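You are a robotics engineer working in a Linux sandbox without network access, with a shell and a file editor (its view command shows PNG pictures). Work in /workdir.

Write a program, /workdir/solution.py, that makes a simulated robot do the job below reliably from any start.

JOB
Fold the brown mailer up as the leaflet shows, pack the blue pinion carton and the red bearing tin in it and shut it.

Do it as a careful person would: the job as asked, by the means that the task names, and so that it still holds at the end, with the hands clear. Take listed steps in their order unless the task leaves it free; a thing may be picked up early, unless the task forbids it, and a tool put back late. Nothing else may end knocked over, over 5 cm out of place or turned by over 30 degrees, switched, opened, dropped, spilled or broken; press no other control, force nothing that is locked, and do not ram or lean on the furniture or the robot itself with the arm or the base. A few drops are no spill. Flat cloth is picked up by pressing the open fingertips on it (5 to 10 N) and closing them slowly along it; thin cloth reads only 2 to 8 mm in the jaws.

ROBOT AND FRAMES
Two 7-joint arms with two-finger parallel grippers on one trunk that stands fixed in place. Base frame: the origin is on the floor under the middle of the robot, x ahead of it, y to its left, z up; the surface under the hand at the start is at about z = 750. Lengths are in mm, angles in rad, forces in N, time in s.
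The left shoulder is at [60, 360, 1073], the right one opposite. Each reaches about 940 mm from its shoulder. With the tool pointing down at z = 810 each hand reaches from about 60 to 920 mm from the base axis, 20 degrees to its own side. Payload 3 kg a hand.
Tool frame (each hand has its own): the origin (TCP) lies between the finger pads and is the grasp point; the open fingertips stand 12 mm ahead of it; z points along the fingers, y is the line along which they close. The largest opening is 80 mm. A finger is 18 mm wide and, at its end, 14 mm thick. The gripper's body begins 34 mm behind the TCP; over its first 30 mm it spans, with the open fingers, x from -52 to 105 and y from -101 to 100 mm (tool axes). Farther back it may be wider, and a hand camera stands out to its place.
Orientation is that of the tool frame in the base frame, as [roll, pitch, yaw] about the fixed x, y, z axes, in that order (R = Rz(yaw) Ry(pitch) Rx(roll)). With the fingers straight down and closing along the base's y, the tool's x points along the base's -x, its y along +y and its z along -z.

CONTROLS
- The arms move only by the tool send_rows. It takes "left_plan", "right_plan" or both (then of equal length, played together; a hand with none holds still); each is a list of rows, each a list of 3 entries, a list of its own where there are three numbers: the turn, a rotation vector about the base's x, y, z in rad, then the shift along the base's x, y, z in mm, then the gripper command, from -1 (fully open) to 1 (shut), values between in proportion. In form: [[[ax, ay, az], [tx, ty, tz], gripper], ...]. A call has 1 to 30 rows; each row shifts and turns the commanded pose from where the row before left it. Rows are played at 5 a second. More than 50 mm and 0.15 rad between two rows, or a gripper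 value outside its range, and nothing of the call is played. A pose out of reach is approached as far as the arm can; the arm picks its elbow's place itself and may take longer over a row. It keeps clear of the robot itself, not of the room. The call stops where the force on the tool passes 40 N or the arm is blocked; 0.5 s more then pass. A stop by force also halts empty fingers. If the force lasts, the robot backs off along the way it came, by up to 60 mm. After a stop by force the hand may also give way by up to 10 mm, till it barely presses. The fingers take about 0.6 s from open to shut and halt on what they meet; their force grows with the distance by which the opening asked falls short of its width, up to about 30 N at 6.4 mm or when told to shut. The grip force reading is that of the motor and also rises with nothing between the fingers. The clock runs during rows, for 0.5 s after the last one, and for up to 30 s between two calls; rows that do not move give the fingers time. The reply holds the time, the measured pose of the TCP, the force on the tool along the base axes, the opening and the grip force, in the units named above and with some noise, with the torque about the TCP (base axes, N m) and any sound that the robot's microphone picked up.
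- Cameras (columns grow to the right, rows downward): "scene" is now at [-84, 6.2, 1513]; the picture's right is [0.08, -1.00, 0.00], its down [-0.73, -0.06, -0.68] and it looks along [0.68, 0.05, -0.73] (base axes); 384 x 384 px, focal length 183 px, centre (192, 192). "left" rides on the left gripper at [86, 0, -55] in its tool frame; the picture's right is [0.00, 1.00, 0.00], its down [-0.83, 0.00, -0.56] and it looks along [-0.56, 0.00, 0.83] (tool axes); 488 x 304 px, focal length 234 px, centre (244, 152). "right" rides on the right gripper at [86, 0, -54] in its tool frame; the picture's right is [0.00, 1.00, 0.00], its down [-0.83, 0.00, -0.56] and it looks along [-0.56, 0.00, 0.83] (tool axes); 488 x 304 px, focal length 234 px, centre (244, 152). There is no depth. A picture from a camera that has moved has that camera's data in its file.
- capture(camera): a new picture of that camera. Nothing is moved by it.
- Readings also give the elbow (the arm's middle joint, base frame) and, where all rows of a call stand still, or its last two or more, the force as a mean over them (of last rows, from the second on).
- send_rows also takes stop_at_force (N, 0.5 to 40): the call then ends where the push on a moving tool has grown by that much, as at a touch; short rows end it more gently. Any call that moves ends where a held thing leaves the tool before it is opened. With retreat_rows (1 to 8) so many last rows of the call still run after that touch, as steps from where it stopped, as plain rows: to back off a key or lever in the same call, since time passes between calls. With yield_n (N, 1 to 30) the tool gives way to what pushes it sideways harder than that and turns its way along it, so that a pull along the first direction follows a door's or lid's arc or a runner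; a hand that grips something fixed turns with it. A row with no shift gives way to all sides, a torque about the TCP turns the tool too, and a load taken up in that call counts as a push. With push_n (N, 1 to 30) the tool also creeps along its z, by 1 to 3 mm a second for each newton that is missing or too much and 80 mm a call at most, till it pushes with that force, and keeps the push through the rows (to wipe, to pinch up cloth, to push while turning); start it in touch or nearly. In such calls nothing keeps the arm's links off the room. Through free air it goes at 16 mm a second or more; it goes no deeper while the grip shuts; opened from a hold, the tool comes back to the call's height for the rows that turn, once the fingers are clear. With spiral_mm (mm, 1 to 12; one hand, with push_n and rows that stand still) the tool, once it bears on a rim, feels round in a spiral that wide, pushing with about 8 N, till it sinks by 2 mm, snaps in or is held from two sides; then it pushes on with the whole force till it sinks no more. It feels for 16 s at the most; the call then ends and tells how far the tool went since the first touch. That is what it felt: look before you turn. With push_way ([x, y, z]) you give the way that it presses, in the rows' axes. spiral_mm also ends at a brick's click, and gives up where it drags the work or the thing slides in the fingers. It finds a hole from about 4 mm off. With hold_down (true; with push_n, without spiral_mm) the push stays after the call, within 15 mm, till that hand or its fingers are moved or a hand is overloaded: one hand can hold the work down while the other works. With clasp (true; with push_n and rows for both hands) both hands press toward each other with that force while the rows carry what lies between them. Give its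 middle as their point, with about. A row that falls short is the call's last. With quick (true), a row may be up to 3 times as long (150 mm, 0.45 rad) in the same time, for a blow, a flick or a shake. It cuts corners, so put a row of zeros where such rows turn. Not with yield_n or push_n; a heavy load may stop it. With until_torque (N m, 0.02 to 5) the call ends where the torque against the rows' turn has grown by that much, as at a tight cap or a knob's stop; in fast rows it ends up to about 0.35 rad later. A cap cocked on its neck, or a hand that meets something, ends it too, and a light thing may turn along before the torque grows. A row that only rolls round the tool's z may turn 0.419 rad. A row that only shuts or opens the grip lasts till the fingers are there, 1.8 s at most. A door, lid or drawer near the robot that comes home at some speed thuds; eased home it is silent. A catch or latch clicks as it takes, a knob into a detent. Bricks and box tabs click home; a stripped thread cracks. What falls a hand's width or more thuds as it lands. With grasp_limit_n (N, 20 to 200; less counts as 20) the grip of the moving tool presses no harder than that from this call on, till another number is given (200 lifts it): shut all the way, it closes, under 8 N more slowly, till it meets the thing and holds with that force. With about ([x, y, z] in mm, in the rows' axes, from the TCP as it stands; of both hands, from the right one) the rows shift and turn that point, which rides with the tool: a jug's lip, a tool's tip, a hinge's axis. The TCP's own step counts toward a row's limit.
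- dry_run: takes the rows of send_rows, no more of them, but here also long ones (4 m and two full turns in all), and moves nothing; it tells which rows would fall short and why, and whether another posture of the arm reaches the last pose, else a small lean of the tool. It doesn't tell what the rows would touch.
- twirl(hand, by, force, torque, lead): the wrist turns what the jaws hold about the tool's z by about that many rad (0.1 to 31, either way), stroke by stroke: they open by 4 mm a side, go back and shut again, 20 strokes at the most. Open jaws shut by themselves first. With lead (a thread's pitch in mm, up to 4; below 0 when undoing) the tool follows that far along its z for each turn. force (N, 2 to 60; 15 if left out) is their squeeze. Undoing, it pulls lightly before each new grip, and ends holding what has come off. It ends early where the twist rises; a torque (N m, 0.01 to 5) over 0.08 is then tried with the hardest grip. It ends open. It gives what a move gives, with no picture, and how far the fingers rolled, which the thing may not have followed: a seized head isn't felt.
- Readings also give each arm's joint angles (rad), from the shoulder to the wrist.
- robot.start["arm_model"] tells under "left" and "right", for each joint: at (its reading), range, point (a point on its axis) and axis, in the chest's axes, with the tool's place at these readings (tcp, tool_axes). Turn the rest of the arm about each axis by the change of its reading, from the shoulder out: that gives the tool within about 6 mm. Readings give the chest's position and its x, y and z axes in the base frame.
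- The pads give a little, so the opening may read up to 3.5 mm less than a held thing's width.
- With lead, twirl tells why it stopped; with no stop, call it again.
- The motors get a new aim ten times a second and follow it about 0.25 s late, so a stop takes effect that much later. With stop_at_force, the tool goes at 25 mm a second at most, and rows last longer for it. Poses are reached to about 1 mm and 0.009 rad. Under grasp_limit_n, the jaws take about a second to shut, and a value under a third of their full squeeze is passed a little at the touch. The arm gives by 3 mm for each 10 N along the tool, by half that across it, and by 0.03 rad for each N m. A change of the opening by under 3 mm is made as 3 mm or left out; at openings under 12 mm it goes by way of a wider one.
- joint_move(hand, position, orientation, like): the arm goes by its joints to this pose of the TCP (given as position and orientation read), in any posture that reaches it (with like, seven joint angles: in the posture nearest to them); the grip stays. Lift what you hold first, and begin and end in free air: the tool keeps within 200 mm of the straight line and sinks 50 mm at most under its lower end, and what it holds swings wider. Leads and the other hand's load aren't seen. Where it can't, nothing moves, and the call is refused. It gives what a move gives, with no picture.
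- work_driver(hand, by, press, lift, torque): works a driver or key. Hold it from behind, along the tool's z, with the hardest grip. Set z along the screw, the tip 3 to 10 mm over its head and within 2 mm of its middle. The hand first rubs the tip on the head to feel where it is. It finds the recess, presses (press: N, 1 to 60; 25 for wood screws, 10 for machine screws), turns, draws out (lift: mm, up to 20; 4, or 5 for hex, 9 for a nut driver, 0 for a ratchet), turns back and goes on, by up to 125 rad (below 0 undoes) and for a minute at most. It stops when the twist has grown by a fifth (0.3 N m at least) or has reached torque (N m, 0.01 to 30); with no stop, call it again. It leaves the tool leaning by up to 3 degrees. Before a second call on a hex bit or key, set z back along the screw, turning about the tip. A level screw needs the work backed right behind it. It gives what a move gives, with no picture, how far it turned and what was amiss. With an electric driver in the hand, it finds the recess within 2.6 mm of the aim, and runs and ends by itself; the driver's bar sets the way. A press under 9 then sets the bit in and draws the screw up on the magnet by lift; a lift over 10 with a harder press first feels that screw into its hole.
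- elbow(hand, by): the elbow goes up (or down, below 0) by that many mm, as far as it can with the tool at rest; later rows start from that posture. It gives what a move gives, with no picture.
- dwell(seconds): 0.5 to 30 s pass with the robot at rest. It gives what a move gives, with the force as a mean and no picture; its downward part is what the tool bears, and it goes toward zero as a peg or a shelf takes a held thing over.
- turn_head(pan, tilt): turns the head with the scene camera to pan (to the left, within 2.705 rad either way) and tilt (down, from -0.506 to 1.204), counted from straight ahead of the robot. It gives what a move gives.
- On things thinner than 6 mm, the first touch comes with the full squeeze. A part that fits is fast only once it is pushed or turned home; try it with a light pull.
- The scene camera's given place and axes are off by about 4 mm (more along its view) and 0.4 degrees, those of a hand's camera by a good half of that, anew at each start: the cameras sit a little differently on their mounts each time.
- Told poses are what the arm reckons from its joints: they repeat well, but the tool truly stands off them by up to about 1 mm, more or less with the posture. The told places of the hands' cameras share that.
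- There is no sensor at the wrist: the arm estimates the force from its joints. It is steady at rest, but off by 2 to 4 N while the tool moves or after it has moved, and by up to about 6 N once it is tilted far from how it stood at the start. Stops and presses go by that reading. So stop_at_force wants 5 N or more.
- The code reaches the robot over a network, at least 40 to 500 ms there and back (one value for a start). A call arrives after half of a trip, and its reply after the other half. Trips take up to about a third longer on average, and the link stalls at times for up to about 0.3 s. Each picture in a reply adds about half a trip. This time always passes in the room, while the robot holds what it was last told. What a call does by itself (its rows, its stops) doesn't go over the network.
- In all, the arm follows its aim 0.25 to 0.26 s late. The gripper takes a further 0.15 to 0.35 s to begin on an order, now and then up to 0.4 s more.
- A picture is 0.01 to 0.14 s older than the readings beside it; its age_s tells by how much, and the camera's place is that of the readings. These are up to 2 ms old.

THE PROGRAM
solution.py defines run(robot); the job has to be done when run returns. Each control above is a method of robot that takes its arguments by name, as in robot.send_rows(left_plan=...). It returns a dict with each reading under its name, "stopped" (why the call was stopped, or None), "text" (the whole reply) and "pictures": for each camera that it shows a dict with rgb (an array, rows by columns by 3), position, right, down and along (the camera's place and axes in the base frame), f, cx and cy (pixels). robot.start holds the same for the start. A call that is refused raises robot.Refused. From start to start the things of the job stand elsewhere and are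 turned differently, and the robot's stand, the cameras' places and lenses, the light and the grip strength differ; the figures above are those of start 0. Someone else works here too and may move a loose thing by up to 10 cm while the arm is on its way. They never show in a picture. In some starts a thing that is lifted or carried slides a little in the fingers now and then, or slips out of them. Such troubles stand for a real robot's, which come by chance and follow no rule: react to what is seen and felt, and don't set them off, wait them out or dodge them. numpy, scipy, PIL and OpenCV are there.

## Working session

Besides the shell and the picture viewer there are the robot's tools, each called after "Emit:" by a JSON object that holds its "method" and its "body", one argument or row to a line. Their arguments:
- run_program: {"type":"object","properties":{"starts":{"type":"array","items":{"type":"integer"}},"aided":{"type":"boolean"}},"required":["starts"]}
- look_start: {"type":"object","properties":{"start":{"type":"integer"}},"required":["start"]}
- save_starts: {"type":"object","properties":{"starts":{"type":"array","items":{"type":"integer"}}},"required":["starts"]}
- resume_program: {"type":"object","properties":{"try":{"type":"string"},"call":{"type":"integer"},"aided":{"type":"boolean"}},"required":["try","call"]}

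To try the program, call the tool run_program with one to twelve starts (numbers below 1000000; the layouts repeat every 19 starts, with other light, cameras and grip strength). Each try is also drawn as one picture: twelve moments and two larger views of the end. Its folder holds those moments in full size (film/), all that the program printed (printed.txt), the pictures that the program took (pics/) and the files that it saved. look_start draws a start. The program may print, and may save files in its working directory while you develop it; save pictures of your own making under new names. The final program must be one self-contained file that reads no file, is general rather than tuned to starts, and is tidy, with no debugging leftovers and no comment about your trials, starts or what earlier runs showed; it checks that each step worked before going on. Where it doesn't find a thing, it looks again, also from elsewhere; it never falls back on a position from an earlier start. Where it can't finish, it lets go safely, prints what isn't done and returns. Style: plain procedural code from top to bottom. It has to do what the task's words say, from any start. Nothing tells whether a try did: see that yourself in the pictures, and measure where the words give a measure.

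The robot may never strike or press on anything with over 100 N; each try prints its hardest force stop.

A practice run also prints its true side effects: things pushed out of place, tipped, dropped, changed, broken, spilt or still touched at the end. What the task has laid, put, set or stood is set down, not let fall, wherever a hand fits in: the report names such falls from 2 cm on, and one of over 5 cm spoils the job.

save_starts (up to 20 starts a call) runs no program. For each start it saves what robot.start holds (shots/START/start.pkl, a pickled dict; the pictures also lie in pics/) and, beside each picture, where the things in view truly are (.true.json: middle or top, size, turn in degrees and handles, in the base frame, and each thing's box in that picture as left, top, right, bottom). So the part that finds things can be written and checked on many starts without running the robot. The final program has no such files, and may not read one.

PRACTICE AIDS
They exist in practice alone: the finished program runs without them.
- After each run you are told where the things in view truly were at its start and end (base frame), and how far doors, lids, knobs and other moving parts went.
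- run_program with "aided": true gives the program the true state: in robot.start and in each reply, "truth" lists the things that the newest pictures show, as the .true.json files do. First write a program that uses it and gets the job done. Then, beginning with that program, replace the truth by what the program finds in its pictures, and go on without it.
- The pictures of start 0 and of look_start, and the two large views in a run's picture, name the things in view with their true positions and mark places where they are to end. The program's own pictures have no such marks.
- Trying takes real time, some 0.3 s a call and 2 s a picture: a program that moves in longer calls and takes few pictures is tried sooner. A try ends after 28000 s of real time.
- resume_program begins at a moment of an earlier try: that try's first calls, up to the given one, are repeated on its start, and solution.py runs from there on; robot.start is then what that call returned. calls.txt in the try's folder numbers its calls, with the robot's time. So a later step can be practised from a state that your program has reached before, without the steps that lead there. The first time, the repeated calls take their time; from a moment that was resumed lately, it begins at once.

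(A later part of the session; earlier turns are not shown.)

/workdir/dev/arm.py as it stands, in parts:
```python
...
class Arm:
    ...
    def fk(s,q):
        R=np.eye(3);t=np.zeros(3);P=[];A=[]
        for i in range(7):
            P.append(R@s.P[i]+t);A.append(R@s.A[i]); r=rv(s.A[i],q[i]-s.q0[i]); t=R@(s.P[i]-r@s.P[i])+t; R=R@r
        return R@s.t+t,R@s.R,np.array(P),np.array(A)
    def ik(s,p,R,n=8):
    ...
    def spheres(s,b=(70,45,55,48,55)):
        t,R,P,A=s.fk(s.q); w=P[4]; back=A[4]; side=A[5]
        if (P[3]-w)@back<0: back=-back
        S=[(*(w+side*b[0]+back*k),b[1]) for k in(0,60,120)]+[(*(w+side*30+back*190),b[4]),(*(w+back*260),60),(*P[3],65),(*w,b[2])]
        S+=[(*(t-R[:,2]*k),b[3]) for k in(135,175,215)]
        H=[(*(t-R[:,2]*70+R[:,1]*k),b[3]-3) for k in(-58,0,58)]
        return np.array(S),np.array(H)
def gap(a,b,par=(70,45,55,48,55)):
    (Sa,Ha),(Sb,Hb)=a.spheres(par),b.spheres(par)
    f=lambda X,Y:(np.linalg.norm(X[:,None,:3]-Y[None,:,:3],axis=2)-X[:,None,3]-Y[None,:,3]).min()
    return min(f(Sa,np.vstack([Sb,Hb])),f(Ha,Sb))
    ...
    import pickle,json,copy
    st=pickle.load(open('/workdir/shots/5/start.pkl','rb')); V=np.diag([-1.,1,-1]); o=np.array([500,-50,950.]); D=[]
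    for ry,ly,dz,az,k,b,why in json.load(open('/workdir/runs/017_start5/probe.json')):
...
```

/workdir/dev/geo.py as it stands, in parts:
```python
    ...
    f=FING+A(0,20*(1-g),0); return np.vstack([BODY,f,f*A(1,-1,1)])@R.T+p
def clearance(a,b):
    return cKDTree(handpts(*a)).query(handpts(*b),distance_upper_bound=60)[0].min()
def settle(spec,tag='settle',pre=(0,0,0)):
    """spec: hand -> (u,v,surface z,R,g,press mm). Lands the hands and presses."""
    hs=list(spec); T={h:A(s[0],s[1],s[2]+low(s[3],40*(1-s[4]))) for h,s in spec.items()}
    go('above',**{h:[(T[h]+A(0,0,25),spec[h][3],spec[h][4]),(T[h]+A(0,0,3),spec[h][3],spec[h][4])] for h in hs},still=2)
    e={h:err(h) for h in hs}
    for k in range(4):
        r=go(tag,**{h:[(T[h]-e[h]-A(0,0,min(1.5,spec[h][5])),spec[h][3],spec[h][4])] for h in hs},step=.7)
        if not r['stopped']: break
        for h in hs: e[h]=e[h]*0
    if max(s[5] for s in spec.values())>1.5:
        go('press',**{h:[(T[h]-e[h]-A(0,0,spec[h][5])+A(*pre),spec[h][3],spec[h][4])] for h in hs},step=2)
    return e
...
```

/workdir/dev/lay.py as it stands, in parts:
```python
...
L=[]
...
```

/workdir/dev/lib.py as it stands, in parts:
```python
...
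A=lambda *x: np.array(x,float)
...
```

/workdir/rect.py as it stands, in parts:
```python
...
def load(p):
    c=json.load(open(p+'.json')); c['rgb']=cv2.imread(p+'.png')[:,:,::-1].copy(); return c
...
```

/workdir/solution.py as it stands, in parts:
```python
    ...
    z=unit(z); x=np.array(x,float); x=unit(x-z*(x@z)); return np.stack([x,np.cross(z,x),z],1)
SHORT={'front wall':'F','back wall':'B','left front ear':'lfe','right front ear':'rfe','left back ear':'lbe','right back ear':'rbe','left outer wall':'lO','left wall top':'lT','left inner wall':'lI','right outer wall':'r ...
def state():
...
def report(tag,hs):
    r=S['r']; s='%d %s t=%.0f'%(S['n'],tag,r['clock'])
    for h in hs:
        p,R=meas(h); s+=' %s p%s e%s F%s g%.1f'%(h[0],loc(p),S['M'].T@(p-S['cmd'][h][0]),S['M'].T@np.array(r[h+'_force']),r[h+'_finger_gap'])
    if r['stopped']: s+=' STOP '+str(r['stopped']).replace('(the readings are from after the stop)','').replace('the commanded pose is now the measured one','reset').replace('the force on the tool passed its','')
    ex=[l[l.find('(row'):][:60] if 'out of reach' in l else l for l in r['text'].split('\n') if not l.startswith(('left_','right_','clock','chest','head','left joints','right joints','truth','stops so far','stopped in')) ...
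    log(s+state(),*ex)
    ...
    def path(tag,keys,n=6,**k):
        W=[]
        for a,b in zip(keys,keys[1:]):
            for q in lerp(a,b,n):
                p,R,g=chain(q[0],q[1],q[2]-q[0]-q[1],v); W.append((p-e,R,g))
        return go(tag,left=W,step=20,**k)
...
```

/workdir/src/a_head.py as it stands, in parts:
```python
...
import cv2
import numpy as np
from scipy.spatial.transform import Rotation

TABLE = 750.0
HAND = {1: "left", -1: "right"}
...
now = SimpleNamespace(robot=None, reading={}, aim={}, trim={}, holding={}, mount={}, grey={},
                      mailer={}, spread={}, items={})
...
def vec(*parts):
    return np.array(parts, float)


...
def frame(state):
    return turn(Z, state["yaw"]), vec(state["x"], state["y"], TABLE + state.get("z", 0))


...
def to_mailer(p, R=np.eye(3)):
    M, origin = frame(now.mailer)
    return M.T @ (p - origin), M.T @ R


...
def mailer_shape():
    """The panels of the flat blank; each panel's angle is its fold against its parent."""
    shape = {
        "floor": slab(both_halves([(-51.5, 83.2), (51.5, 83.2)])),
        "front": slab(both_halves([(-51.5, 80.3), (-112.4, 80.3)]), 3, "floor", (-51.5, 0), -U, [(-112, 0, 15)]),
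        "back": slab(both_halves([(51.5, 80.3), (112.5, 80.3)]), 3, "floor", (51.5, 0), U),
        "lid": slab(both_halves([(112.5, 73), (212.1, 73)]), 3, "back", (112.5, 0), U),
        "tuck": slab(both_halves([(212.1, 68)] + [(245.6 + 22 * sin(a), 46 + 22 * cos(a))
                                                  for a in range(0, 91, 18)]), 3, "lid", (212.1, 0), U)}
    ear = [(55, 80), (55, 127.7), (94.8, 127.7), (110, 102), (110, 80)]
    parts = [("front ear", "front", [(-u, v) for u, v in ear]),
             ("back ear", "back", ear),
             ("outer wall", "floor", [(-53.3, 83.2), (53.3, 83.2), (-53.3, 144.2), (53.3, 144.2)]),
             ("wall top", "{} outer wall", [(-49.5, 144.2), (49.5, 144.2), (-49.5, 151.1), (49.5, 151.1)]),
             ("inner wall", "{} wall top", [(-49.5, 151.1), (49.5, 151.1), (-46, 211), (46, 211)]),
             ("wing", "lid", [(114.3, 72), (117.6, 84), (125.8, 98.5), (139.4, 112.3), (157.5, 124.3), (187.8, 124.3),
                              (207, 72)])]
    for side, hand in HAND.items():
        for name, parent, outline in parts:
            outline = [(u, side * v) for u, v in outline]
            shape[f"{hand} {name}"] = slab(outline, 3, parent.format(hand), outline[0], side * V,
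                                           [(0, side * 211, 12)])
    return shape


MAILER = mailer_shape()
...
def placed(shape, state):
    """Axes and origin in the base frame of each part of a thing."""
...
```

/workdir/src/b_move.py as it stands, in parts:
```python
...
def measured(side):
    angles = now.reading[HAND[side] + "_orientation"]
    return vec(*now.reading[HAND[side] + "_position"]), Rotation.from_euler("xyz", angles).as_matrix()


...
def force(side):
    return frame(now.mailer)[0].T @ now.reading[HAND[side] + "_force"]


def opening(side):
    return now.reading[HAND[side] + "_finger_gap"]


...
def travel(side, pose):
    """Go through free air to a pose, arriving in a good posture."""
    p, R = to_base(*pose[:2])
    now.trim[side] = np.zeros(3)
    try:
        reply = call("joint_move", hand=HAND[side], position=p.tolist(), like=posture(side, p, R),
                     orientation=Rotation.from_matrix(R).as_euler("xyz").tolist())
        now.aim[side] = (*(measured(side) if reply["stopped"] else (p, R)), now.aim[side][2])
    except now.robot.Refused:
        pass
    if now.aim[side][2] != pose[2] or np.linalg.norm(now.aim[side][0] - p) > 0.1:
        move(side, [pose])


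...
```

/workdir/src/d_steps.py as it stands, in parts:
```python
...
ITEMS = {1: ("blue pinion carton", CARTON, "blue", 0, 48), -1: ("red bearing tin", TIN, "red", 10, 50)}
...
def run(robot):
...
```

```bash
    point = vec(51.5, 40, 1.5) + 61 * way(back) + 99.6 * way(lid) + 27 * way(tuck)
    return point, axes(-way(tuck), V), gap


def on_wing(back, lid, gap=0):
    """The flat left wing between the fingers; the angles are the panels' directions."""
    point = vec(51.5, 103, 1.5) + 61 * way(back) + 58 * way(lid)
    return point, axes(-cos(35) * way(lid) - sin(35) * V, V), gap


def fold_back():
    """Fold the tuck up, lift lid and back wall by it, then bend the back wall over by a wing."""
    R = leaning(U, 2.4, V)

    def pad(s, z, lean=0, v=-10):
        return put((0, 40, 12), vec(212.1 + s, v, z), R, 80)

    for _ in range(4):
        travel(1, (vec(200, 40, 150), R, 80))
        look(1)
        if hold_floor(-1, -30, -35, leaning(-U, 7, -U), 64, 1):
            break
    else:
        raise Stuck("the mailer does not stay where it is")
    look(1)
    pry(1, "tuck", 55.4, pad)
    move(1, [pad(s, z, v=20) for s, z in [(60, 8), (52, 8), (46, 16)]
             + [on_face(44, a) for a in np.linspace(38, 102, 6)]], step=12)
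    wait(1.5)
    move(1, [pad(36, 34, v=20), on_flat_tuck(0, 0, 82, 80)], step=12)
    grip(1, 64, 48, 36, 24, 16, 12, 8, 4, 0)
    keys = [(0, 0, 82), (3, 15, 85), (40, 56, 85), (70, 85, 75)]
    move(1, [on_flat_tuck(*q) for a, b in zip(keys, keys[1:]) for q in between(a, b, 5)], step=20)
    wait(3)
    move(1, [on_flat_tuck(*q) for q in between(keys[-1], (42, 48, 72), 6)], step=20)
    grip(1, 40)
    move(1, [opened(backed(aimed(1), 50), 80), backed(on_wing(40, 48, 80), 110)])
    expect({"back": 36, "lid": 1, "tuck": 21})
    look(1, unsure={"back": (0, 70)})
    if now.mailer["back"] < 22:
        raise Stuck("the lid did not come up with its tuck")
    move(1, [backed(on_wing(40, 48, 80), 55), on_wing(40, 48, 80)], step=15)
    grip(1, 60, 40, 25, 15, 8, 0)
    move(1, [on_wing(*q) for q in between((40, 48), (135, 48), 14)], step=10)
    wait(4)
    move(1, [on_wing(*q) for q in between((135, 48), (78, 38), 7)], step=12)
    grip(1, 60)
    move(1, [backed(aimed(1), 60)])
    release(-1)
    park(-1)
    travel(1, over_side(1))
    expect({"back": 70, "lid": -41, "tuck": 21})
    look(1, unsure={"back": (30, 100), "lid": (-70, 10)})
    if now.mailer["back"] < 52:
        raise Stuck("the back wall does not stay up")


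def fold_ear(side, end):
    """Push the front (end -1) or back (end 1) ear round with shut fingers, well past square."""
    wall = "back" if end > 0 else "front"
    R = leaning(side * V, 0 if end > 0 else 15, -U)
    rest = max(now.mailer[wall], 50) if end > 0 else 87

    def push(angle, radius, z=34, yields=0):
        hinge = 51.5 + (z - 1.5) * cos(rest + yields) / sin(rest + yields)
        inward = radius * sin(angle) - 1.5 * cos(angle) + (9 if angle > 90 else -9)
        return put((0, 0, 12), vec(end * (hinge - inward), side * (94 + radius * cos(angle) + 1.5 * sin(angle)), z), R, 0)

    arc = [(10, 34), (30, 35), (50, 37), (70, 40), (90, 42), (110, 31), (125, 36), (140, 40), (153, 41.5)]
    if end > 0:
        arc = [(*a, z, yields) for a, z, yields in zip(arc, (34, 36, 39, 41, 41, 39, 35, 31, 27),
                                                       (0, 3, 4, 4, 3, 2, 1, 0, -2))]
    path = [push(*a) for a in arc]
    u = end * (66.5 + 58 * cos(rest) / sin(rest))
    travel(side, (vec(u, 165 * side, 150), R, 0))
    move(side, [(vec(u, 165 * side, 48), R, 0), (vec(u, 130 * side, 48), R, 0)], step=25)
    move(side, path, step=12)
    wait(3)
    move(side, path[-2:3:-1] + [shifted(path[4], 14 * side * V), shifted(path[4], vec(0, 20 * side, 75))], step=16)
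    expect({f"{HAND[side]} {wall} ear": 89})


def fold_ears(side):
    """Turn both ears of a side in, while the other hand holds the front wall."""
    hold_front(-side)
    travel(side, over_side(side))
    look(side)
    for end in (-1, 1):
        fold_ear(side, end)
    expect({"back": now.mailer["back"] - 3, "lid": -48}, 6)
    travel(side, over_side(side))
    ears = [f"{HAND[side]} {wall} ear" for wall in ("front", "back")]
    look(side, unsure=dict.fromkeys(ears, (0, 120)))
    if min(now.mailer[ear] for ear in ears) < 65:
        raise Stuck(f"the {HAND[side]} ears do not stay in")


def across(side, v, z):
    return vec(0, side * v, z)


def side_chain(side, outer, top, inner, radius):
    """A point in the inner wall at a radius from its hinge; the angles are the panels' directions."""
    return across(side, 83.2, 1.5) + sum(length * way(angle, side * V)
                                         for length, angle in ((61, outer), (6.9, top), (radius, inner)))


def raise_side(side):
    """Crease the inner wall back flat on the outer one, then stand the outer wall up by it."""
    hand, out = HAND[side], side * V
    hinge = vec(-28, 147.6 * side, 0)

    def push(angle, lean, radius=46):
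        point = side_chain(side, 0, max(0, angle - 133), angle, radius) + 1.5 * way(angle - 90, out)
        return nail(-28 * U, out, abs(point[1]), point[2], lean)

    def held(outer, inner, gap=0):
        return side_chain(side, outer, outer + (inner - outer) / 4, inner, 45), axes(-way(inner, out), -U), gap

    travel(side, over_side(side, -28, 215, 110))
    look(side)
    pry(side, hand + " inner wall", 63.5, lambda s, z, lean: nail(hinge, out, s, z, lean), lean=10, top=62)
    move(side, [nail(hinge, out, 61.4, 6, 5), nail(hinge, out, 55.4, 13, 12)]
         + [push(a, 20, 48) for a in np.linspace(38, 133, 8)], step=12)
    move(side, [push(145, 20), push(157, 16), push(168, 10), push(179, 3)], step=8)
    wait(3)
    move(side, [push(160, 15), push(135, 20), push(110, 20), push(85, 20), nail(hinge, out, 32, 60, 20),
                nail(hinge, out, 37, 140, 0)], step=20, rest=1)
    expect({hand + " wall top": 12, hand + " inner wall": 87})
    look(side, unsure={hand + " inner wall": (0, 130)})
    if now.mailer[hand + " inner wall"] < 50:
        raise Stuck(f"the {hand} inner wall does not stay up")
    travel(side, backed(held(0, 88, 80), 90))
    move(side, [held(0, 88, 80)], step=25)
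    grip(side, 60, 40, 25, 15, 8, 0)
    move(side, [held(*q) for q in between((0, 88), (92, 106), 14)], step=10)
    wait(4)
    move(side, [held(*q) for q in between((92, 106), (58, 100), 6)], step=12)
    grip(side, 60)
    move(side, [backed(aimed(side), 60)])
    expect({hand + " outer wall": 50, hand + " wall top": 10, hand + " inner wall": 32})
    travel(side, over_side(side))
    look(side, unsure={hand + " outer wall": (0, 90)})
    if now.mailer[hand + " outer wall"] < 35:
        raise Stuck(f"the {hand} outer wall does not stay up")


def hold_ears(side):
    """Press on the top edges of this side's ears, which stands the front and back walls upright."""
    front, back = now.mailer["front"], now.mailer["back"]
    R = leaning(side * V, 14, side * V)

    def contact(wall):
        return 51.5 + 63.2 * cos(wall + 22.3), 1.5 + 63.2 * sin(wall + 22.3)

    def astride(wall, depth, tilt=0):
        reach, z = contact(wall)
        spin = turn(V, np.degrees(np.arctan2(tilt, 2 * reach)))
        return put((0, 0, 12), across(side, 80.5, z + tilt / 2 - depth), spin @ R, 2 * reach - 14)

    def on_back(wall, depth):
        (u, z), (u0, z0) = contact(wall), contact(front)
        return shifted(astride(front, depth, 5), vec(u - u0, 0, z - z0))

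    travel(side, on_back(back, -80))
    move(side, [on_back(back, -5)], rest=2)
    trim(side)
    move(side, [on_back(back, 2.5)], step=2, rest=1)
    move(side, [on_back(wall, 2.5) for wall in np.linspace(back, front, 4)], step=3, rest=1)
    move(side, [astride(front, 3.5)], twist=1.1, rest=1)
    for wall in between(front, 89, 4):
        move(side, [astride(wall, 3.5)], rest=1)
    move(side, [astride(89, 6)], step=1, rest=1)
    now.holding[side] = now.aim[side]
    expect({"front": 88, "back": 89}, 4)


def roll_side(side, before_seating=None):
    """Roll the inner wall over the ears between the two fingers, and press its tab into the slot."""
    hand, out = HAND[side], side * V

    def rolling(outer, inner):
        point = side_chain(side, outer, outer + min(65, 0.45 * (inner - outer)), inner, 38) + 1.5 * way(inner - 90, out)
        v, z = abs(point[1]), point[2]
        if inner < 138:
            return put((0, 27.5 * side, 12), across(side, v + 32, z - 45), leaning(out, 55, -U), 55)
        rise, run = z - min(50, z), 85.7 - v
        gap = np.hypot(rise, run)
        return put((0, gap / 2 * side, 12), across(side, 85.7, min(50, z)),
                   leaning(out, np.degrees(np.arctan2(rise, run)), -U), gap)

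    def seating(z, gap, tilt=6):
        return put((0, 0, -34), across(side, 78.2, z + 46), leaning(out, -tilt, -U), gap)

    start = rolling(52, 95)
    travel(side, shifted(start, across(side, 40, 90)))
    move(side, [shifted(start, across(side, 40, 3))], step=25)
    move(side, [rolling(*q) for q in ((52, 95), (60, 105), (70, 115), (80, 126), (90, 138))], step=8, rest=1)
    move(side, [rolling(90, a) for a in (150, 162, 174, 186, 198)], step=5, twist=5.7, rest=1)
    move(side, [rolling(90, a) for a in (210, 222, 236, 250)], step=3, rest=1)
    if before_seating:
        before_seating()
    move(side, [rolling(90, 262)], step=3, rest=1)
    move(side, [seating(21, 15)], step=2, twist=1.7, rest=3)
    grip(side, 12)
    grip(side, 9)
    clicks = 0
    for z in (13, 10, 8, 6, 4):
        clicks += clicks > 0 or "click" in move(side, [seating(z, 9)], step=1.5, rest=1, retries=0)
        if clicks:
            move(side, [seating(z - 2, 9)], step=1.5, rest=1, retries=0)
            break
    move(side, [seating(20, 9)], step=2, rest=1)
    grip(side, 36)
    move(side, [seating(100, 36, 0)])
    expect({hand + " outer wall": 90, hand + " wall top": 90, hand + " inner wall": 90}, 1)
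    if not clicks:
        raise Stuck(f"the {hand} inner wall's tab did not click into its slot")


def fold_left_side():
    raise_side(1)
    let_front(-1)
    travel(-1, over_side(-1))
    look(-1, 1)
    hold_ears(-1)
    roll_side(1)
    release(-1)
    expect({"front": 88.5, "back": 88.5}, 1.5)
    travel(-1, over_side(-1))
    look(-1)


def fold_right_side():
    hold_front(1)
    raise_side(-1)
    roll_side(-1, lambda: let_front(1))
    expect({"front": 89, "back": 89}, 0.5)
    for side in HAND:
        travel(side, over_side(side))
    look(1, -1)


# ---------------------------------------------------------------- packing

def item_spot(side):
    return to_mailer(frame(now.items[side])[1])[0] * (1, 1, 0)


def pack(side):
    """Pick an item off the table and set it down in this side's half of the box."""
    name, shape, colour, height, width = ITEMS[side]
    park(-side)
    spot = item_spot(side)
    travel(side, (spot + 170 * Z - 30 * U, UPRIGHT, 80))
    now.items[side] = find_item(side, pictures(HAND[side]), now.items[side], 110)
    spot = item_spot(side)
    yaw = (now.items[side]["yaw"] - now.mailer["yaw"] + 90) % 180 - 90 if shape is CARTON else 90
    inward = leaning(-side * V, 5, -U)
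    pick = spot + 20.5 * Z, turn(Z, yaw) @ (inward if shape is CARTON else UPRIGHT), width + 16
    travel(side, shifted(pick, 130 * Z))
    move(side, [shifted(pick, 25 * Z)], step=25, rest=1)
    find_item(side, pictures(HAND[side]), now.items[side], 110)
    move(side, [pick], step=10, rest=1)
    grip(side, 0)
    drop = vec(3, 28 * side, 40.5), inward, 0
    move(side, [opened(shifted(pick, 95 * Z), 0), (vec(0, spot[1], 115), UPRIGHT, 0), shifted(drop, 75 * Z)], step=20)
    pictures(HAND[side])
    move(side, [drop], step=20, rest=2)
    move(side, [opened(shifted(drop, -1.5 * side * V), width + 4)], rest=3)
    move(side, [shifted(aimed(side), across(side, -2.5, 30)), (vec(3, 28 * side, 130), UPRIGHT, width + 4)], step=20)
    travel(side, over_side(side, 0, 20, 170))
    look(side)


# ---------------------------------------------------------------- closing
# From here on, lid is the lid's direction (90 upright, 180 shut) and tuck its fold against the lid.

LID_HINGE = vec(52.3, 0, 62.5)


def lid_angles():
    return now.mailer["back"] + now.mailer["lid"], now.mailer["tuck"]


def on_tuck(side, lid, tuck, gap=0, press=0):
    """The tuck between the fingers from its side."""
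    point = LID_HINGE + 55 * side * V + (99.6 - press) * way(lid) + 34 * way(lid + tuck)
    return point, axes(-cos(60) * way(lid + tuck) - sin(60) * side * V, way(lid + tuck)), gap


def take_tuck(side, lid, tuck):
    travel(side, backed(on_tuck(side, lid, tuck, 50), 80))
    move(side, [on_tuck(side, lid, tuck, 50)], step=20)
    grip(side, 35, 20, 10, 0)


def swing_tuck(side, *keys):
    for a, b in zip(keys, keys[1:]):
        move(side, [on_tuck(side, *q) for q in between(a, b, 6)], step=10, rest=1)


def hold_lid(side):
    """Press down along the upright lid, which holds both it and the box."""
    move(side, [on_tuck(side, 90, 42, press=5)], step=1.5, rest=2)
    now.holding[side] = now.aim[side]


def let_tuck(side, lid, tuck):
    now.holding.pop(side, None)
    move(side, [on_tuck(side, lid, tuck)], step=2)
    grip(side, 50)
    move(side, [backed(aimed(side), 120)])


def fold_wing(side):
    """Push a wing of the upright lid round, well past square."""
    out, name = side * V, HAND[side] + " wing"
    R = axes(-cos(22) * out - sin(22) * Z, Z)

    def push(angle, off=0):
        radius, thickness = (44, 14) if angle <= 90 else (30, 0)
        inward = radius * sin(angle) - (1.5 + off) * cos(angle)
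        gap = 55 if angle < 115 else 2 * (inward - 5.8)
        point = LID_HINGE + 62 * Z + (72 + radius * cos(angle) + (1.5 + off) * sin(angle)) * out
        return put((8.8, 0, 12), point + (gap / 2 + thickness - inward) * U, R, gap)

    travel(side, shifted(push(0, 12), across(side, 70, 40)))
    look(side)
    move(side, [shifted(push(0, 12), 40 * out), push(0, 12)], step=25, rest=1)
    move(side, [push(a) for a in range(0, 91, 15)], step=10)
    move(side, [push(105), push(120)], step=6, rest=2)
    for angle in (135, 147, 157):
        move(side, [push(angle)], step=3, rest=2)
    wait(2)
    move(side, [push(a) for a in (147, 135, 120, 105)] + [push(90, 15)], step=6)
    move(side, [shifted(push(90, 15), across(side, 90, 60))], step=15, rest=1)
    expect({name: 91})
    look(side, unsure={name: (0, 120)})
    if now.mailer[name] < 75:
        raise Stuck(f"the {name} does not stay folded")


def fold_lid_flaps():
    """Crease the tuck, stand the lid up by it and fold both wings; the hands take turns at the tuck."""
    park(-1)
    travel(1, over_side(1))
    look(1)
    hold_front(-1)
    look(1)
    lid, tuck = lid_angles()
    take_tuck(1, lid, tuck)
    swing_tuck(1, (lid, tuck), (lid, 100), (60, 55), (90, 42))
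    hold_lid(1)
    let_front(-1)
    expect({"front": 89, "back": 89.5}, 0.5)
    expect({"lid": 0.5, "tuck": 42}, 3)
    fold_wing(-1)
    take_tuck(-1, 90, 42)
    hold_lid(-1)
    let_tuck(1, 90, 42)
    fold_wing(1)
    now.holding.pop(-1)
    swing_tuck(-1, (90, 42), (108, 42), (90, 45))
    let_tuck(-1, 90, 45)
    expect({"lid": 0, "tuck": 45})
    for side in HAND:
        travel(side, over_side(side, 20, 190, 260))
    look(1, -1)


def shut_lid():
    """Bring the lid down by its tuck with one finger, steer the tuck in, and press it home with the other."""
    R, jaw = leaning(-U, 15, -V), way(15)

    def at_tuck(lid, tuck, gap=80, off=0):
        radius, thickness = (42, 14) if lid + tuck <= 195 else (28, 0)
        point = LID_HINGE - 15 * V + 99.6 * way(lid) + radius * way(lid + tuck) + (1.5 + off) * way(lid + tuck - 90)
        return put((0, 0, 12), point + (gap / 2 + thickness) * jaw, R, gap)

    def at_lid(lid, gap=80):
        point = LID_HINGE - 15 * V + 52.7 * way(lid) + 1.5 * way(lid - 90)
        return put((0, 0, 12), point - gap / 2 * jaw, R, gap)

    corner = put((-2, 0, 12), vec(0, 84.7, 62.5), leaning(V, 40, V), 0)
    travel(1, shifted(corner, vec(0, 40, 60)))
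    move(1, [shifted(corner, vec(0, 15, 20)), shifted(corner, 4 * Z)], rest=3)
    move(1, [shifted(corner, -5 * Z)], step=2, rest=1)
    now.holding[1] = now.aim[1]
    start = lid_angles()
    travel(-1, shifted(at_tuck(*start, off=10), 50 * Z))
    move(-1, [at_tuck(*start, off=10)], step=20)
    keys = [start, (112, 82), (138, 112), (152, 112), (159, 109)]
    for a, b, count, step in zip(keys, keys[1:], (5, 6, 3, 2), (8, 8, 5, 5)):
        move(-1, [at_tuck(*q) for q in between(a, b, count)], step=step, rest=1)
    move(-1, [at_tuck(159, 109, gap) for gap in np.linspace(80, 48.4, 12)], rest=3)
    move(-1, [at_lid(159, gap) for gap in np.linspace(48.4, 80, 12)], rest=3)
    move(-1, [at_lid(lid) for lid in (166, 173, 178, 181, 184)], step=2, rest=2)
    lift(-1, 80)
    release(1)
    expect({"lid": 91, "tuck": 88}, 4)
    for side in HAND:
        travel(side, over_side(side))
    look(1, -1, unsure={"lid": (0, 92), "tuck": (40, 100)})
    if lid_angles()[0] < 174:
        raise Stuck("the lid does not stay shut")


# ---------------------------------------------------------------- the job

def let_go():
    """Open both hands where they are and take them up."""
    now.holding.clear()
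    for side in HAND:
        grip(side, min(80, opening(side) + 30))
    for side in HAND:
        move(side, [backed(aimed(side), 40)], step=10, retries=0)
        move(side, [shifted(aimed(side), max(0, 220 - aimed(side)[0][2]) * Z)], retries=0)


def wake(robot):
    now.robot = robot
    now.reading = dict(robot.start)
    now.mount = {camera: np.zeros(7) for camera in ("scene", *HAND.values())}
    now.aim = {side: (*measured(side), min(80, opening(side))) for side in HAND}
    now.trim = {side: np.zeros(3) for side in HAND}


def ears_in():
    fold_ears(-1)
    let_front(1)
    travel(1, over_side(1))
    fold_ears(1)


STEPS = [("finding the things", survey),
         ("raising the front wall", fold_front),
         ("bringing the blank within reach", lambda: slide(-1, work_place())),
         ("raising the back wall", fold_back),
         ("turning the ears in", ears_in),
         ("rolling the left side wall", fold_left_side),
         ("rolling the right side wall", fold_right_side),
         ("packing the pinion carton", lambda: pack(1)),
         ("packing the bearing tin", lambda: pack(-1)),
         ("folding the lid's flaps", fold_lid_flaps),
         ("shutting the lid", shut_lid)]


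def run(robot):
    wake(robot)
    for index, (_, step) in enumerate(STEPS):
        try:
            step()
        except (Stuck, robot.Refused) as reason:
            print(f"Stopped: {reason}. Not done: {', '.join(name for name, _ in STEPS[index:])}.")
            let_go()
            return
    print("The mailer is folded, packed and shut.")
EOF
grep -h "out of reach" -r runs/*/log.txt runs/*/printed.txt | head -3 | cut -c1-300; grep -h "(row" runs/*/log.txt | sed 's/.*(row/(row/' | head -3; python3 -c "
import pickle;st=pickle.load(open('shots/5/start.pkl','rb'));print(st.keys());print(st['pictures']['left'].keys())"; head -c 700 shots/5/pics/000_left.true.json; head -5 runs/039_start5/calls.txt | cut -c1-200
```

```text
10 lift t=19 l p[-112.7   39.7   36.2] e[-15.9  -0.6 -22.1] F[-1.2  0.7 -1.7] g12.2 | 2 0 1 y0 t0 left hand out of reach, approached as far as the arm can: row 7 (row 7: the arm would meet the other arm; short by 4.0 mm and 0.0 rad)
16 fold130 t=36 l p[-45.3  40.1  51.7] e[-9.7 -0.2  5.4] F[-1.7  1.1  0.5] g12.2 | 2 0 1 y0 t0 left hand out of reach, approached as far as the arm can: row 9 (row 9: the arm would meet the other arm; short by 8.0 mm and 0.0 rad)
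18 fold140 t=41 l p[-45.4  39.9  51.5] e[-15.4  -0.4  10.6] F[-0.3  1.5  1.8] g12.2 | 2 0 1 y0 t0 left hand out of reach, approached as far as the arm can: row 10 (row 10: the arm would meet the other arm; short by 8.0 mm and 0.0 rad)
(row 7: the arm would meet the other arm; short by 4.0 mm and 0.0 rad)
(row 9: the arm would meet the other arm; short by 8.0 mm and 0.0 rad)
(row 10: the arm would meet the other arm; short by 8.0 mm and 0.0 rad)
dict_keys(['stopped', 'text', 'clock', 'left_position', 'left_orientation', 'left_force', 'left_moment', 'left_finger_gap', 'left_gripper_force', 'left_joint angles', 'left_elbow', 'right_position', 'right_orientation', 'right_force', 'right_moment', 'right_finger_gap', 'right_gripper_force', 'right_joint angles', 'right_elbow', 'chest position', 'chest axes', 'head pan, tilt', 'pictures', 'arm_model'])
dict_keys(['position', 'right', 'down', 'along', 'f', 'cx', 'cy', 'age_s', 'rgb'])
{"time_s": 0.0, "things": [{"name": "brown mailer", "centre": [434.0, -8.0, 751.0], "size": [166.0, 103.0, 3.0], "yaw": -94.0, "tilt": 0, "foot_top_z": [750.0, 753.0], "box": [0, 0, 112, 40]}, {"name": "blue pinion carton", "centre": [538.0, 269.0, 759.0], "size": [75.0, 48.0, 18.0], "yaw": 21.0, "tilt": 0, "foot_top_z": [750.0, 768.0], "box": [253, 42, 309, 117]}, {"name": "brown mailer inside", "top": [438.0, -8.0, 753.0], "size": [122.0, 76.0], "yaw": -94.0}, {"name": "red bearing tin", "centre": [535.0, -203.0, 758.0], "size": [50.0, 50.0, 17.0], "yaw": -56.0, "tilt": 0, "foot_top_z": [750.0, 767.0]}, {"name": "brown mailer left inner wall", "centre": [447.0, 172.0, 751.0], "handles": [[1 5.7 s send_rows
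2 6.2 s capture
3 8.3 s elbow
4 10.8 s elbow
5 12.7 s send_rows
```

```bash
cd /workdir; cat > src/mk.sh <<'EOF'
#!/bin/bash
# mk.sh [extra files]: the program, with optional practice hooks after it
cd /workdir; cat src/a_head.py src/b_move.py src/c_see.py src/d_steps.py "$@" > solution.py; python3 -m py_compile solution.py
EOF
chmod +x src/mk.sh
cat > src/hook.py <<'EOF'

# ======== practice hooks ========
import pickle, time, traceback
np.set_printoptions(precision=1, suppress=True, linewidth=250)
CFG = dict(globals().get('CFG', {}))
D = SimpleNamespace(n=CFG.get('call', 0), truth={}, shots=[], looks=[], step='', fresh={})
TN = {'front wall':'front','back wall':'back','lid':'lid','tuck flap':'tuck'}
for _h in ('left','right'):
    TN.update({f'{_h} {k}':f'{_h} {k}' for k in ('front ear','back ear','outer wall','wall top','inner wall')}); TN[_h+' lid wing']=_h+' wing'
AB = lambda n: {'front':'F','back':'B','lid':'L','tuck':'t'}.get(n) or n[0]+{'front ear':'fe','back ear':'be','outer wall':'O','wall top':'T','inner wall':'I','wing':'w'}.get(n.split(' ',1)[-1], n[1:])
def log(*a):
    with open('log.txt','a') as f: print(*a, file=f)
def true_angles(T): return {v:T['brown mailer '+k]['now'] for k,v in TN.items() if 'brown mailer '+k in T}
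def true_state(T, base):
    an = true_angles(T); s = {**base, **an}; names = list(MAILER)
    P = placed(MAILER, {**s,'x':0,'y':0,'yaw':0}); m=[]; w=[]
    piv = {'front':(-51.5,0),'back':(51.5,0),'lid':(112.5,0)}
    for h,sg in (('left',1),('right',-1)): piv.update({h+' front ear':(-82.8,80*sg),h+' back ear':(82.8,80*sg),h+' outer wall':(0,83.2*sg),h+' wall top':(0,144.2*sg),h+' inner wall':(0,151.1*sg)})
    if an.get('back',base['back'])<3: piv.update({'tuck':(212.1,0),'left wing':(160.6,72),'right wing':(160.6,-72)})
    def known(n): return n=='floor' or ((n in an or base[n]==0) and known(MAILER[n].parent))
    for k,v in TN.items():
        t=T.get('brown mailer '+k)
        if t and v in piv and known(MAILER[v].parent):
            R,o=P[names.index(MAILER[v].parent)]; m.append(complex(*(R@vec(*piv[v],1.5)+o)[:2])); w.append(complex(*t['pivot'][:2]))
    if 'brown mailer' in T: m.append(0j); w.append(complex(*T['brown mailer']['centre'][:2]))
    if len(m)>=3:
        m=np.array(m);w=np.array(w); a=np.angle(np.sum((w-w.mean())*np.conj(m-m.mean()))); o=w.mean()-m.mean()*np.exp(1j*a)
        s.update(x=o.real,y=o.imag,yaw=np.degrees(a))
    return s, an, len(m)
_call = call
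def call(name, **k):
    D.n += 1
    try: r = _call(name, **k)
    except now.robot.Refused as e: log(D.n, 'REFUSED', name, e); raise
    T = {t['name']:t for t in r.get('truth',[])}; D.truth = T
    if name=='capture': D.fresh.update(T); D.shots.append((k['camera'], r['pictures'][k['camera']], {a:b for a,b in r.items() if a.startswith(('left_','right_'))})); return r
    fr = traceback.extract_stack()[:-1]; who = [f.name for f in fr if f.name not in ('play','move','grip','lift','travel','wait','<lambda>','park')][-1]
    s = '%d %s%s t=%.0f' % (D.n, who, {'joint_move':'.J','dwell':'.W'}.get(name,''), r['clock'])
    for side,h in HAND.items():
        if (h+'_plan' in k or k.get('hand')==h) and now.mailer:
            s += ' %s p%s F%s g%.0f' % (h[0], to_mailer(measured(side)[0])[0].round(), force(side).round(), opening(side))
    if r['left_elbow'][1]>440: s += ' ELBOW%.0f' % r['left_elbow'][1]
    if r['stopped']: s += ' STOP ' + str(r['stopped'])[:110]
    ex = [l[l.find('(row'):][:70] if 'out of reach' in l else l[:90] for l in r['text'].split('\n') if not l.startswith(('left_','right_','clock','chest','head','left joints','right joints','truth','stops so far','stopped in'))]
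    s += ' |' + ''.join(' %s=%.0f' % (AB(n),a) for n,a in true_angles(T).items() if abs(a)>1.5)
    t = T.get('brown mailer')
    if t and now.mailer: s += ' | %s y%.0f t%s' % (to_mailer(vec(*t['centre']))[0].round(), t['yaw']+90-now.mailer['yaw'], t['tilt'])
    log(s, *ex); return r
_look = look
def look(*sides, unsure={}):
    D.fresh = {}; D.shots = []; before = dict(now.mailer); spread = dict(now.spread); t0 = time.process_time(); err = None
    try: moved = _look(*sides, unsure=unsure)
    except Stuck as e: err = e
    est = dict(now.mailer); s = '%d LOOK %s %s %.1fs' % (D.n, traceback.extract_stack()[-2].name, ''.join(c[0][0] for c in D.shots), time.process_time()-t0)
    true, an, k = true_state(D.fresh, est if not CFG.get('truth') else before)
    if D.fresh:
        s += ' d(%.1f %.1f %.1f)n%d' % (est['x']-true['x'], est['y']-true['y'], est['yaw']-true['yaw'], k)
        s += ''.join(' %s=%.0f%+.0f' % (AB(n), a, est[n]-a) for n,a in an.items() if abs(a)>2 or abs(est[n])>2)
    else: s += ' (%.1f %.1f %.1f)' % (est['x'],est['y'],est['yaw']) + ''.join(' %s=%.0f' % (AB(n),est[n]) for n in TN.values() if abs(est[n])>2)
    log(s, 'LOST' if err else 'moved %.1f' % moved)
    D.looks.append(dict(n=D.n, shots=D.shots, before=before, spread=spread, unsure=unsure, est=est, true=true, known=list(an), mount=dict(now.mount), grey=dict(now.grey), who=traceback.extract_stack()[-2].name, sides=sides))
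    if CFG.get('truth') and D.fresh:
        now.mailer = true; now.spread = {n:min(v,3) for n,v in now.spread.items()}
        return np.linalg.norm(frame(true)[1]-frame(before)[1])+abs(true['yaw']-before['yaw'])
    if err: raise err
    return moved
_find_item = find_item
def find_item(side, pics, around, distance):
    s = _find_item(side, pics, around, distance); t = D.fresh.get(ITEMS[side][0])
    log(D.n, 'ITEM', ITEMS[side][0], s and vec(s['x'],s['y'],s['yaw']), t and (t['centre'],t['yaw'],t['tilt']))
    D.looks.append(dict(n=D.n, who='item', side=side, shots=D.shots[-len(pics):], around=around, distance=distance, est=s, true=t, before=dict(now.mailer), mount=dict(now.mount), grey=dict(now.grey)))
    if CFG.get('truth') and t: return {'x':t['centre'][0],'y':t['centre'][1],'yaw':t['yaw'],'z':ITEMS[side][3]}
    return s
def _wrap(i, name, f):
    def g():
        if i < CFG.get('first', 0) or i > CFG.get('last', 99): return
        if i: pickle.dump({k:v for k,v in vars(now).items() if k not in ('robot','reading')}, open('state%d_%d.pkl' % (i, D.n), 'wb'))
        log('== %d %s call %d t=%.0f' % (i, name, D.n, now.reading['clock']))
        try: f()
        except Stuck as e: log('STUCK', e); raise
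        finally:
            if i==0:
                true = true_state(D.fresh, now.mailer)[0]
                log('SURVEY', vec(*[now.mailer[k] for k in ('x','y','yaw')]), 'd', vec(*[now.mailer[k]-true[k] for k in ('x','y','yaw')]), *[str(now.mount[h].round(2).tolist()) for h in HAND.values()])
                D.looks.append(dict(n=D.n, who='survey', shots=D.shots, true=true, est=dict(now.mailer)))
            pickle.dump(D.looks, open('looks.pkl','wb'))
    return name, g
STEPS = [_wrap(i, *s) for i, s in enumerate(STEPS)]
_wake = wake
def wake(robot):
    _wake(robot)
    if 'state' in CFG: vars(now).update(pickle.loads(CFG['state']))
EOF
cat > src/cfg.sh <<'EOF'
#!/bin/bash
# cfg.sh 'python dict' [run start step]: build with hooks; with run/start/step, from that step's saved state
cd /workdir; python3 - "$@" <<'PY'
import sys,glob,re
c=eval(sys.argv[1])
if len(sys.argv)>2:
    f=glob.glob('runs/%03d_start%s/state%s_*.pkl'%(int(sys.argv[2]),sys.argv[3],sys.argv[4]))[0]
    c.update(first=int(sys.argv[4]),call=int(re.search(r'_(\d+)\.pkl',f)[1]),state=open(f,'rb').read()); print('resume',f.split('/')[1],'call',c['call'])
open('/tmp/cfg.py','w').write('\nCFG = %r\n'%c)
PY
src/mk.sh /tmp/cfg.py src/hook.py
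EOF
chmod +x src/cfg.sh
cat > src/mock.py <<'EOF'
import pickle,json,sys,os,traceback,numpy as np
sys.path[:0]=['/workdir','/workdir/dev']; os.chdir('/workdir')
from arm import Arm,gap as armgap
from lay import L
exec(''.join(open('/workdir/src/%s.py'%n).read() for n in('a_head','b_move','c_see','d_steps')))
G={}; exec('import numpy as np\nA=lambda *x: np.array(x,float)\n'+open('/workdir/dev/geo.py').read().split('def settle')[0],G)
PAR=(43,85,80,45,55)
class Robot:
    class Refused(Exception): pass
    def __init__(s,n):
        s.start=pickle.load(open('/workdir/shots/%d/start.pkl'%n,'rb')); s.L=L[n]
        s.r=dict(s.start); s.r['stopped']=None; s.r['text']=''; s.n=0; s.arm={h:Arm(s.start,h) for h in('left','right')}; s.w={}
        c=s.L['blue pinion carton']['centre']; sh=s.L.get('folded yellow club t-shirt'); s.shirt=sh['centre'] if sh else [c[0],411,0]
    def rep(s,dt): s.r=dict(s.r); s.r['clock']+=dt; s.n+=1; return s.r
    def note(s,what,val,lim):
        if val<lim:
            who=[f.name for f in traceback.extract_stack() if f.name not in('play','move','grip','lift','travel','wait','<lambda>','note','check','call','send_rows','joint_move')][-1]
            s.w[who,what]=min(val,s.w.get((who,what),1e9))
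    def check(s,h,p,R,g):
        a=s.arm[h]; s.note(h[0]+'reach',-a.ik(p,R,12)*300,-1.5)
        m=np.minimum(a.q-a.rng[:,0],a.rng[:,1]-a.q); s.note(h[0]+'j%d'%(m.argmin()+1),m.min()*100,4)
        s.note('arms',armgap(s.arm['left'],s.arm['right'],PAR),48)
        o='left' if h=='right' else 'right'; po=np.array(s.r[o+'_position'])
        if np.linalg.norm(po-p)<330: s.note('hands',G['clearance']((p,R,g),(po,Rotation.from_euler('xyz',s.r[o+'_orientation']).as_matrix(),1-s.r[o+'_finger_gap']/40)),10)
        pts=G['handpts'](p,R,g); s.note('table',pts[:len(G['BODY']),2].min()-750,5)
        if h=='left':
            s.note('wall',535-a.spheres(PAR)[0][:,[1,3]].sum(1).max(),35)
            d=np.abs(pts-[s.shirt[0],s.shirt[1],750])-[110,122,52]; s.note('shirt',d.max(1).min(),3)
        s.note('leaflet',s.shirt[0]+275-pts[:,0].max(),0)
    def send_rows(s,**k):
        s.r=dict(s.r); (key,pl),=k.items(); h=key[:-5]; assert 1<=len(pl)<=30; json.dumps(pl)
        p=np.array(s.r[h+'_position']); R=Rotation.from_euler('xyz',s.r[h+'_orientation']); acc=0
        for i,(a,t,g) in enumerate(pl):
            assert np.linalg.norm(a)<=.15 and np.linalg.norm(t)<=50 and -1<=g<=1,(a,t,g)
            p=p+t; R=Rotation.from_rotvec(a)*R; acc+=np.linalg.norm(t)+100*np.linalg.norm(a)
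            if acc>35 or (i==len(pl)-1 and acc>4): s.check(h,p,R.as_matrix(),g); acc=0
        s.r[h+'_position']=list(p); s.r[h+'_orientation']=list(R.as_euler('xyz')); s.r[h+'_finger_gap']=40*(1-g); s.r['text']='click'
        return s.rep(.8+.2*len(pl))
    def joint_move(s,hand,position,orientation,like):
        s.r=dict(s.r); a=s.arm[hand]; q0=a.q.copy(); g=1-s.r[hand+'_finger_gap']/40
        for k in(.25,.5,.75,1):
            a.q=q0+k*(np.array(like)-q0); p,R=a.fk(a.q)[:2]
            if k==1: p,R=np.array(position),Rotation.from_euler('xyz',orientation).as_matrix()
            s.check(hand,p,R,g)
            if now.mailer.get('front',0)>30:
                pts=G['handpts'](p,R,g); d=99
                for part,(Q,t) in zip(MAILER.values(),placed(MAILER,now.mailer)): d=min(d,(((pts-t)@Q)@part.planes[:,:3].T-part.planes[:,3]).max(1).min())
                s.note('Jbox',d,12)
        s.r[hand+'_position']=position; s.r[hand+'_orientation']=orientation
        return s.rep(3)
    def capture(s,camera): return s.rep(.6)
    def dwell(s,seconds): return s.rep(seconds)
def look(*a,**k): return 0
def pictures(*a): return []
def agreement(*a): return 1,99
def search(shape,colour,state,*a):
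    t=now.robot.L[{'brown':'brown mailer','blue':'blue pinion carton','red':'red bearing tin'}[colour]]
    return {**state,'x':t['centre'][0],'y':t['centre'][1],'yaw':t['yaw']+90*(colour=='brown')}
def refine(shape,colour,state,*a,**k): return state
def develop(*a): return None
for n in map(int,sys.argv[1:] or [5]):
    r=Robot(n); now.mailer={}; now.holding={}; now.items={}; run(r)
    print(n,'calls',r.n,'time %.0f'%r.r['clock'],'at %.0f %.0f'%(now.mailer['x'],now.mailer['y']),' '.join('%s:%s=%.0f'%(*k,v) for k,v in r.w.items())); sys.stdout.flush()
EOF
time python3 src/mock.py 5 10
```

```text
Traceback (most recent call last):
  File "/workdir/src/mock.py", line 62, in <module>
    r=Robot(n); now.mailer={}; now.holding={}; now.items={}; run(r)
                                                             ~~~^^^
  File "<string>", line 1253, in run
  File "<string>", line 617, in survey
ValueError: min() iterable argument is empty

real	0m0.960s
user	0m0.919s
sys	0m0.098s
```

```bash
cd /workdir; sed -i 's/def pictures(\*a): return \[\]/def pictures(*a): return [None]/' src/mock.py; (python3 src/mock.py 0 1 2 3 4 5 6 7 8 9 > /tmp/m1.txt 2>&1 &  python3 src/mock.py 10 11 12 13 14 15 16 17 18 > /tmp/m2.txt 2>&1; wait); cat /tmp/m1.txt /tmp/m2.txt | cut -c1-420
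```

```text
The mailer is folded, packed and shut.
0 calls 345 time 745 at 410 -60 hold_floor:arms=-6 pry:arms=1 fold_front:arms=-25 release:arms=22 park:arms=-64 park:hands=0 fold_ear:rj4=0 fold_ear:arms=-15 raise_side:arms=-7 roll_side:arms=8 fold_wing:Jbox=7
The mailer is folded, packed and shut.
1 calls 345 time 745 at 480 10 hold_floor:arms=-21 pry:arms=-13 fold_front:arms=-11 release:arms=18 park:arms=3 fold_ear:arms=10 raise_side:arms=5 roll_side:arms=10 fold_wing:Jbox=11
The mailer is folded, packed and shut.
2 calls 347 time 747 at 480 -50 hold_floor:arms=33 pry:arms=39 fold_front:arms=18 release:arms=37 fold_ear:arms=2 raise_side:arms=0 roll_side:arms=9 let_front:arms=46 fold_wing:Jbox=8
The mailer is folded, packed and shut.
3 calls 345 time 745 at 437 -45 hold_floor:arms=-4 pry:arms=6 fold_front:arms=-6 release:arms=36 park:arms=-23 take_front:rj6=2 slide:rj6=1 let_front:rj6=0 fold_back:leaflet=-14 fold_ear:arms=-8 pry:shirt=-2 raise_side:shirt=3 raise_side:arms=-4 roll_side:arms=10 pack:shirt=-8 fold_wing:Jbox=8
The mailer is folded, packed and shut.
4 calls 345 time 744 at 456 -35 hold_floor:arms=34 pry:arms=41 fold_front:arms=20 release:arms=39 fold_back:leaflet=-33 fold_ear:arms=-2 pry:shirt=-2 raise_side:shirt=-5 raise_side:arms=-1 roll_side:shirt=-1 roll_side:arms=10 let_front:arms=48 pack:shirt=-8 fold_wing:Jbox=9
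The mailer is folded, packed and shut.
5 calls 344 time 740 at 434 0 hold_floor:arms=10 pry:arms=15 fold_front:arms=-4 release:arms=38 park:arms=-10 park:hands=1 fold_back:leaflet=-9 fold_ear:arms=-2 raise_side:arms=-2 roll_side:arms=12 fold_wing:Jbox=10
The mailer is folded, packed and shut.
6 calls 345 time 745 at 480 -50 hold_floor:arms=-36 pry:arms=-30 fold_front:arms=-26 release:arms=-1 park:arms=-12 take_front:rj6=1 slide:rj6=1 let_front:rj6=1 fold_ear:arms=2 raise_side:arms=0 roll_side:arms=9 let_front:arms=46 fold_wing:Jbox=8
The mailer is folded, packed and shut.
7 calls 345 time 745 at 410 -35 hold_floor:arms=40 fold_front:arms=27 fold_front:rreach=-35 fold_front:rj7=0 fold_ear:rj4=3 fold_ear:arms=-13 raise_side:arms=-6 roll_side:shirt=-1 roll_side:arms=10 release:arms=43 pack:shirt=0 fold_wing:Jbox=8
The mailer is folded, packed and shut.
8 calls 347 time 748 at 480 -15 hold_floor:arms=45 fold_front:arms=31 fold_ear:arms=6 raise_side:arms=3 roll_side:arms=9 release:arms=43 let_front:arms=48 pack:shirt=-22 fold_wing:Jbox=10
The mailer is folded, packed and shut.
9 calls 347 time 747 at 480 -50 hold_floor:arms=-71 hold_floor:hands=8 pry:arms=-55 fold_front:arms=-45 release:arms=-24 park:arms=-47 park:hands=0 take_front:rj6=2 let_front:rj6=1 fold_ear:arms=3 raise_side:arms=0 roll_side:arms=9 let_front:arms=46 fold_wing:Jbox=8
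The mailer is folded, packed and shut.
10 calls 345 time 746 at 470 -15 hold_floor:arms=-52 pry:arms=-38 fold_front:arms=-48 release:arms=-29 park:arms=-85 park:hands=0 take_front:rreach=-33 slide:rreach=-275 hold_floor:Jbox=-1 fold_ear:arms=4 raise_side:arms=2 roll_side:arms=10 fold_wing:Jbox=10
The mailer is folded, packed and shut.
11 calls 347 time 747 at 480 -40 hold_floor:arms=43 fold_front:arms=30 release:arms=39 fold_ear:arms=3 raise_side:arms=1 roll_side:arms=9 let_front:arms=46 fold_wing:Jbox=9
The mailer is folded, packed and shut.
12 calls 344 time 740 at 439 -30 hold_floor:arms=43 fold_front:arms=30 fold_front:rreach=-109 fold_front:rj4=0 fold_back:leaflet=-14 fold_ear:arms=-6 pry:shirt=-2 raise_side:shirt=-2 raise_side:arms=-3 roll_side:shirt=2 roll_side:arms=11 release:arms=43 pack:shirt=-1 fold_wing:Jbox=9
The mailer is folded, packed and shut.
13 calls 345 time 742 at 474 -50 hold_floor:arms=42 fold_front:arms=29 release:arms=37 fold_back:leaflet=-12 fold_ear:arms=1 pry:shirt=2 raise_side:arms=-0 roll_side:arms=9 let_front:arms=46 fold_wing:Jbox=8
The mailer is folded, packed and shut.
14 calls 345 time 745 at 470 -55 hold_floor:arms=-37 pry:arms=-25 fold_front:arms=-29 release:arms=5 park:arms=-53 park:hands=1 take_front:rreach=-60 take_front:rj6=1 hold_floor:Jbox=-1 fold_ear:arms=-0 raise_side:arms=-1 roll_side:arms=9 let_front:arms=46 fold_wing:Jbox=8
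The mailer is folded, packed and shut.
15 calls 345 time 745 at 480 50 hold_floor:arms=-40 pry:arms=-28 fold_front:arms=-23 release:arms=3 park:arms=-38 slide:rj6=1 let_front:rj6=0 fold_ear:arms=19 raise_side:arms=7 roll_side:arms=11 pack:shirt=2 fold_wing:wall=26
The mailer is folded, packed and shut.
16 calls 345 time 745 at 480 -40 hold_floor:arms=-30 pry:arms=-27 fold_front:arms=-24 release:arms=-2 park:arms=7 fold_ear:arms=4 raise_side:arms=1 roll_side:arms=9 let_front:arms=46 pack:shirt=-9 fold_wing:Jbox=9
The mailer is folded, packed and shut.
17 calls 345 time 743 at 412 -60 hold_floor:arms=-4 pry:arms=3 fold_front:arms=-14 release:arms=34 park:arms=-33 park:hands=1 take_front:rj6=3 take_front:rreach=-40 let_front:rj4=3 hold_floor:Jbox=-1 fold_ear:rj4=1 fold_ear:arms=-14 raise_side:arms=-6 roll_side:arms=8 fold_wing:Jbox=7
The mailer is folded, packed and shut.
18 calls 347 time 747 at 423 -40 hold_floor:arms=35 pry:arms=43 fold_front:arms=22 release:arms=40 fold_ear:arms=-10 raise_side:arms=-5 roll_side:arms=10 pack:shirt=-8 fold_wing:Jbox=8
```

```bash
cd /workdir; cat > /tmp/t_gap.py <<'EOF'
import sys,json,pickle,numpy as np,re
sys.path[:0]=['/workdir/dev']
from arm import Arm,gap
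st=pickle.load(open('shots/5/start.pkl','rb')); A={h:Arm(st,h) for h in('left','right')}
for run in sys.argv[1:]:
    tags={int(l.split()[0]):l.split()[1]+('!!' if 'meet' in l else '') for l in open(f'runs/{run}_start5/log.txt') if l[0].isdigit()}
    out=[]
    for l in open(f'runs/{run}_start5/calls.jsonl'):
        d=json.loads(l)
        for h in A: A[h].q=np.array(d[h+'_joint angles'])
        g=gap(A['left'],A['right'],(43,85,80,45,55))
        if g<50: out.append((g,d['n'],tags.get(d['n']),A['left'].q.round(1).tolist(),A['right'].q.round(1).tolist()))
    print(run,' '.join('%d%s:%.0f'%(n,t,g) for g,n,t,*_ in out[::2]))
    if out: print('   ',min(out))
EOF
python3 /tmp/t_gap.py 022 027 030 033 034 037 039
```

```text
Traceback (most recent call last):
  File "/tmp/t_gap.py", line 10, in <module>
    for h in A: A[h].q=np.array(d[h+'_joint angles'])
                                ~^^^^^^^^^^^^^^^^^^^
KeyError: 'left_joint angles'
```

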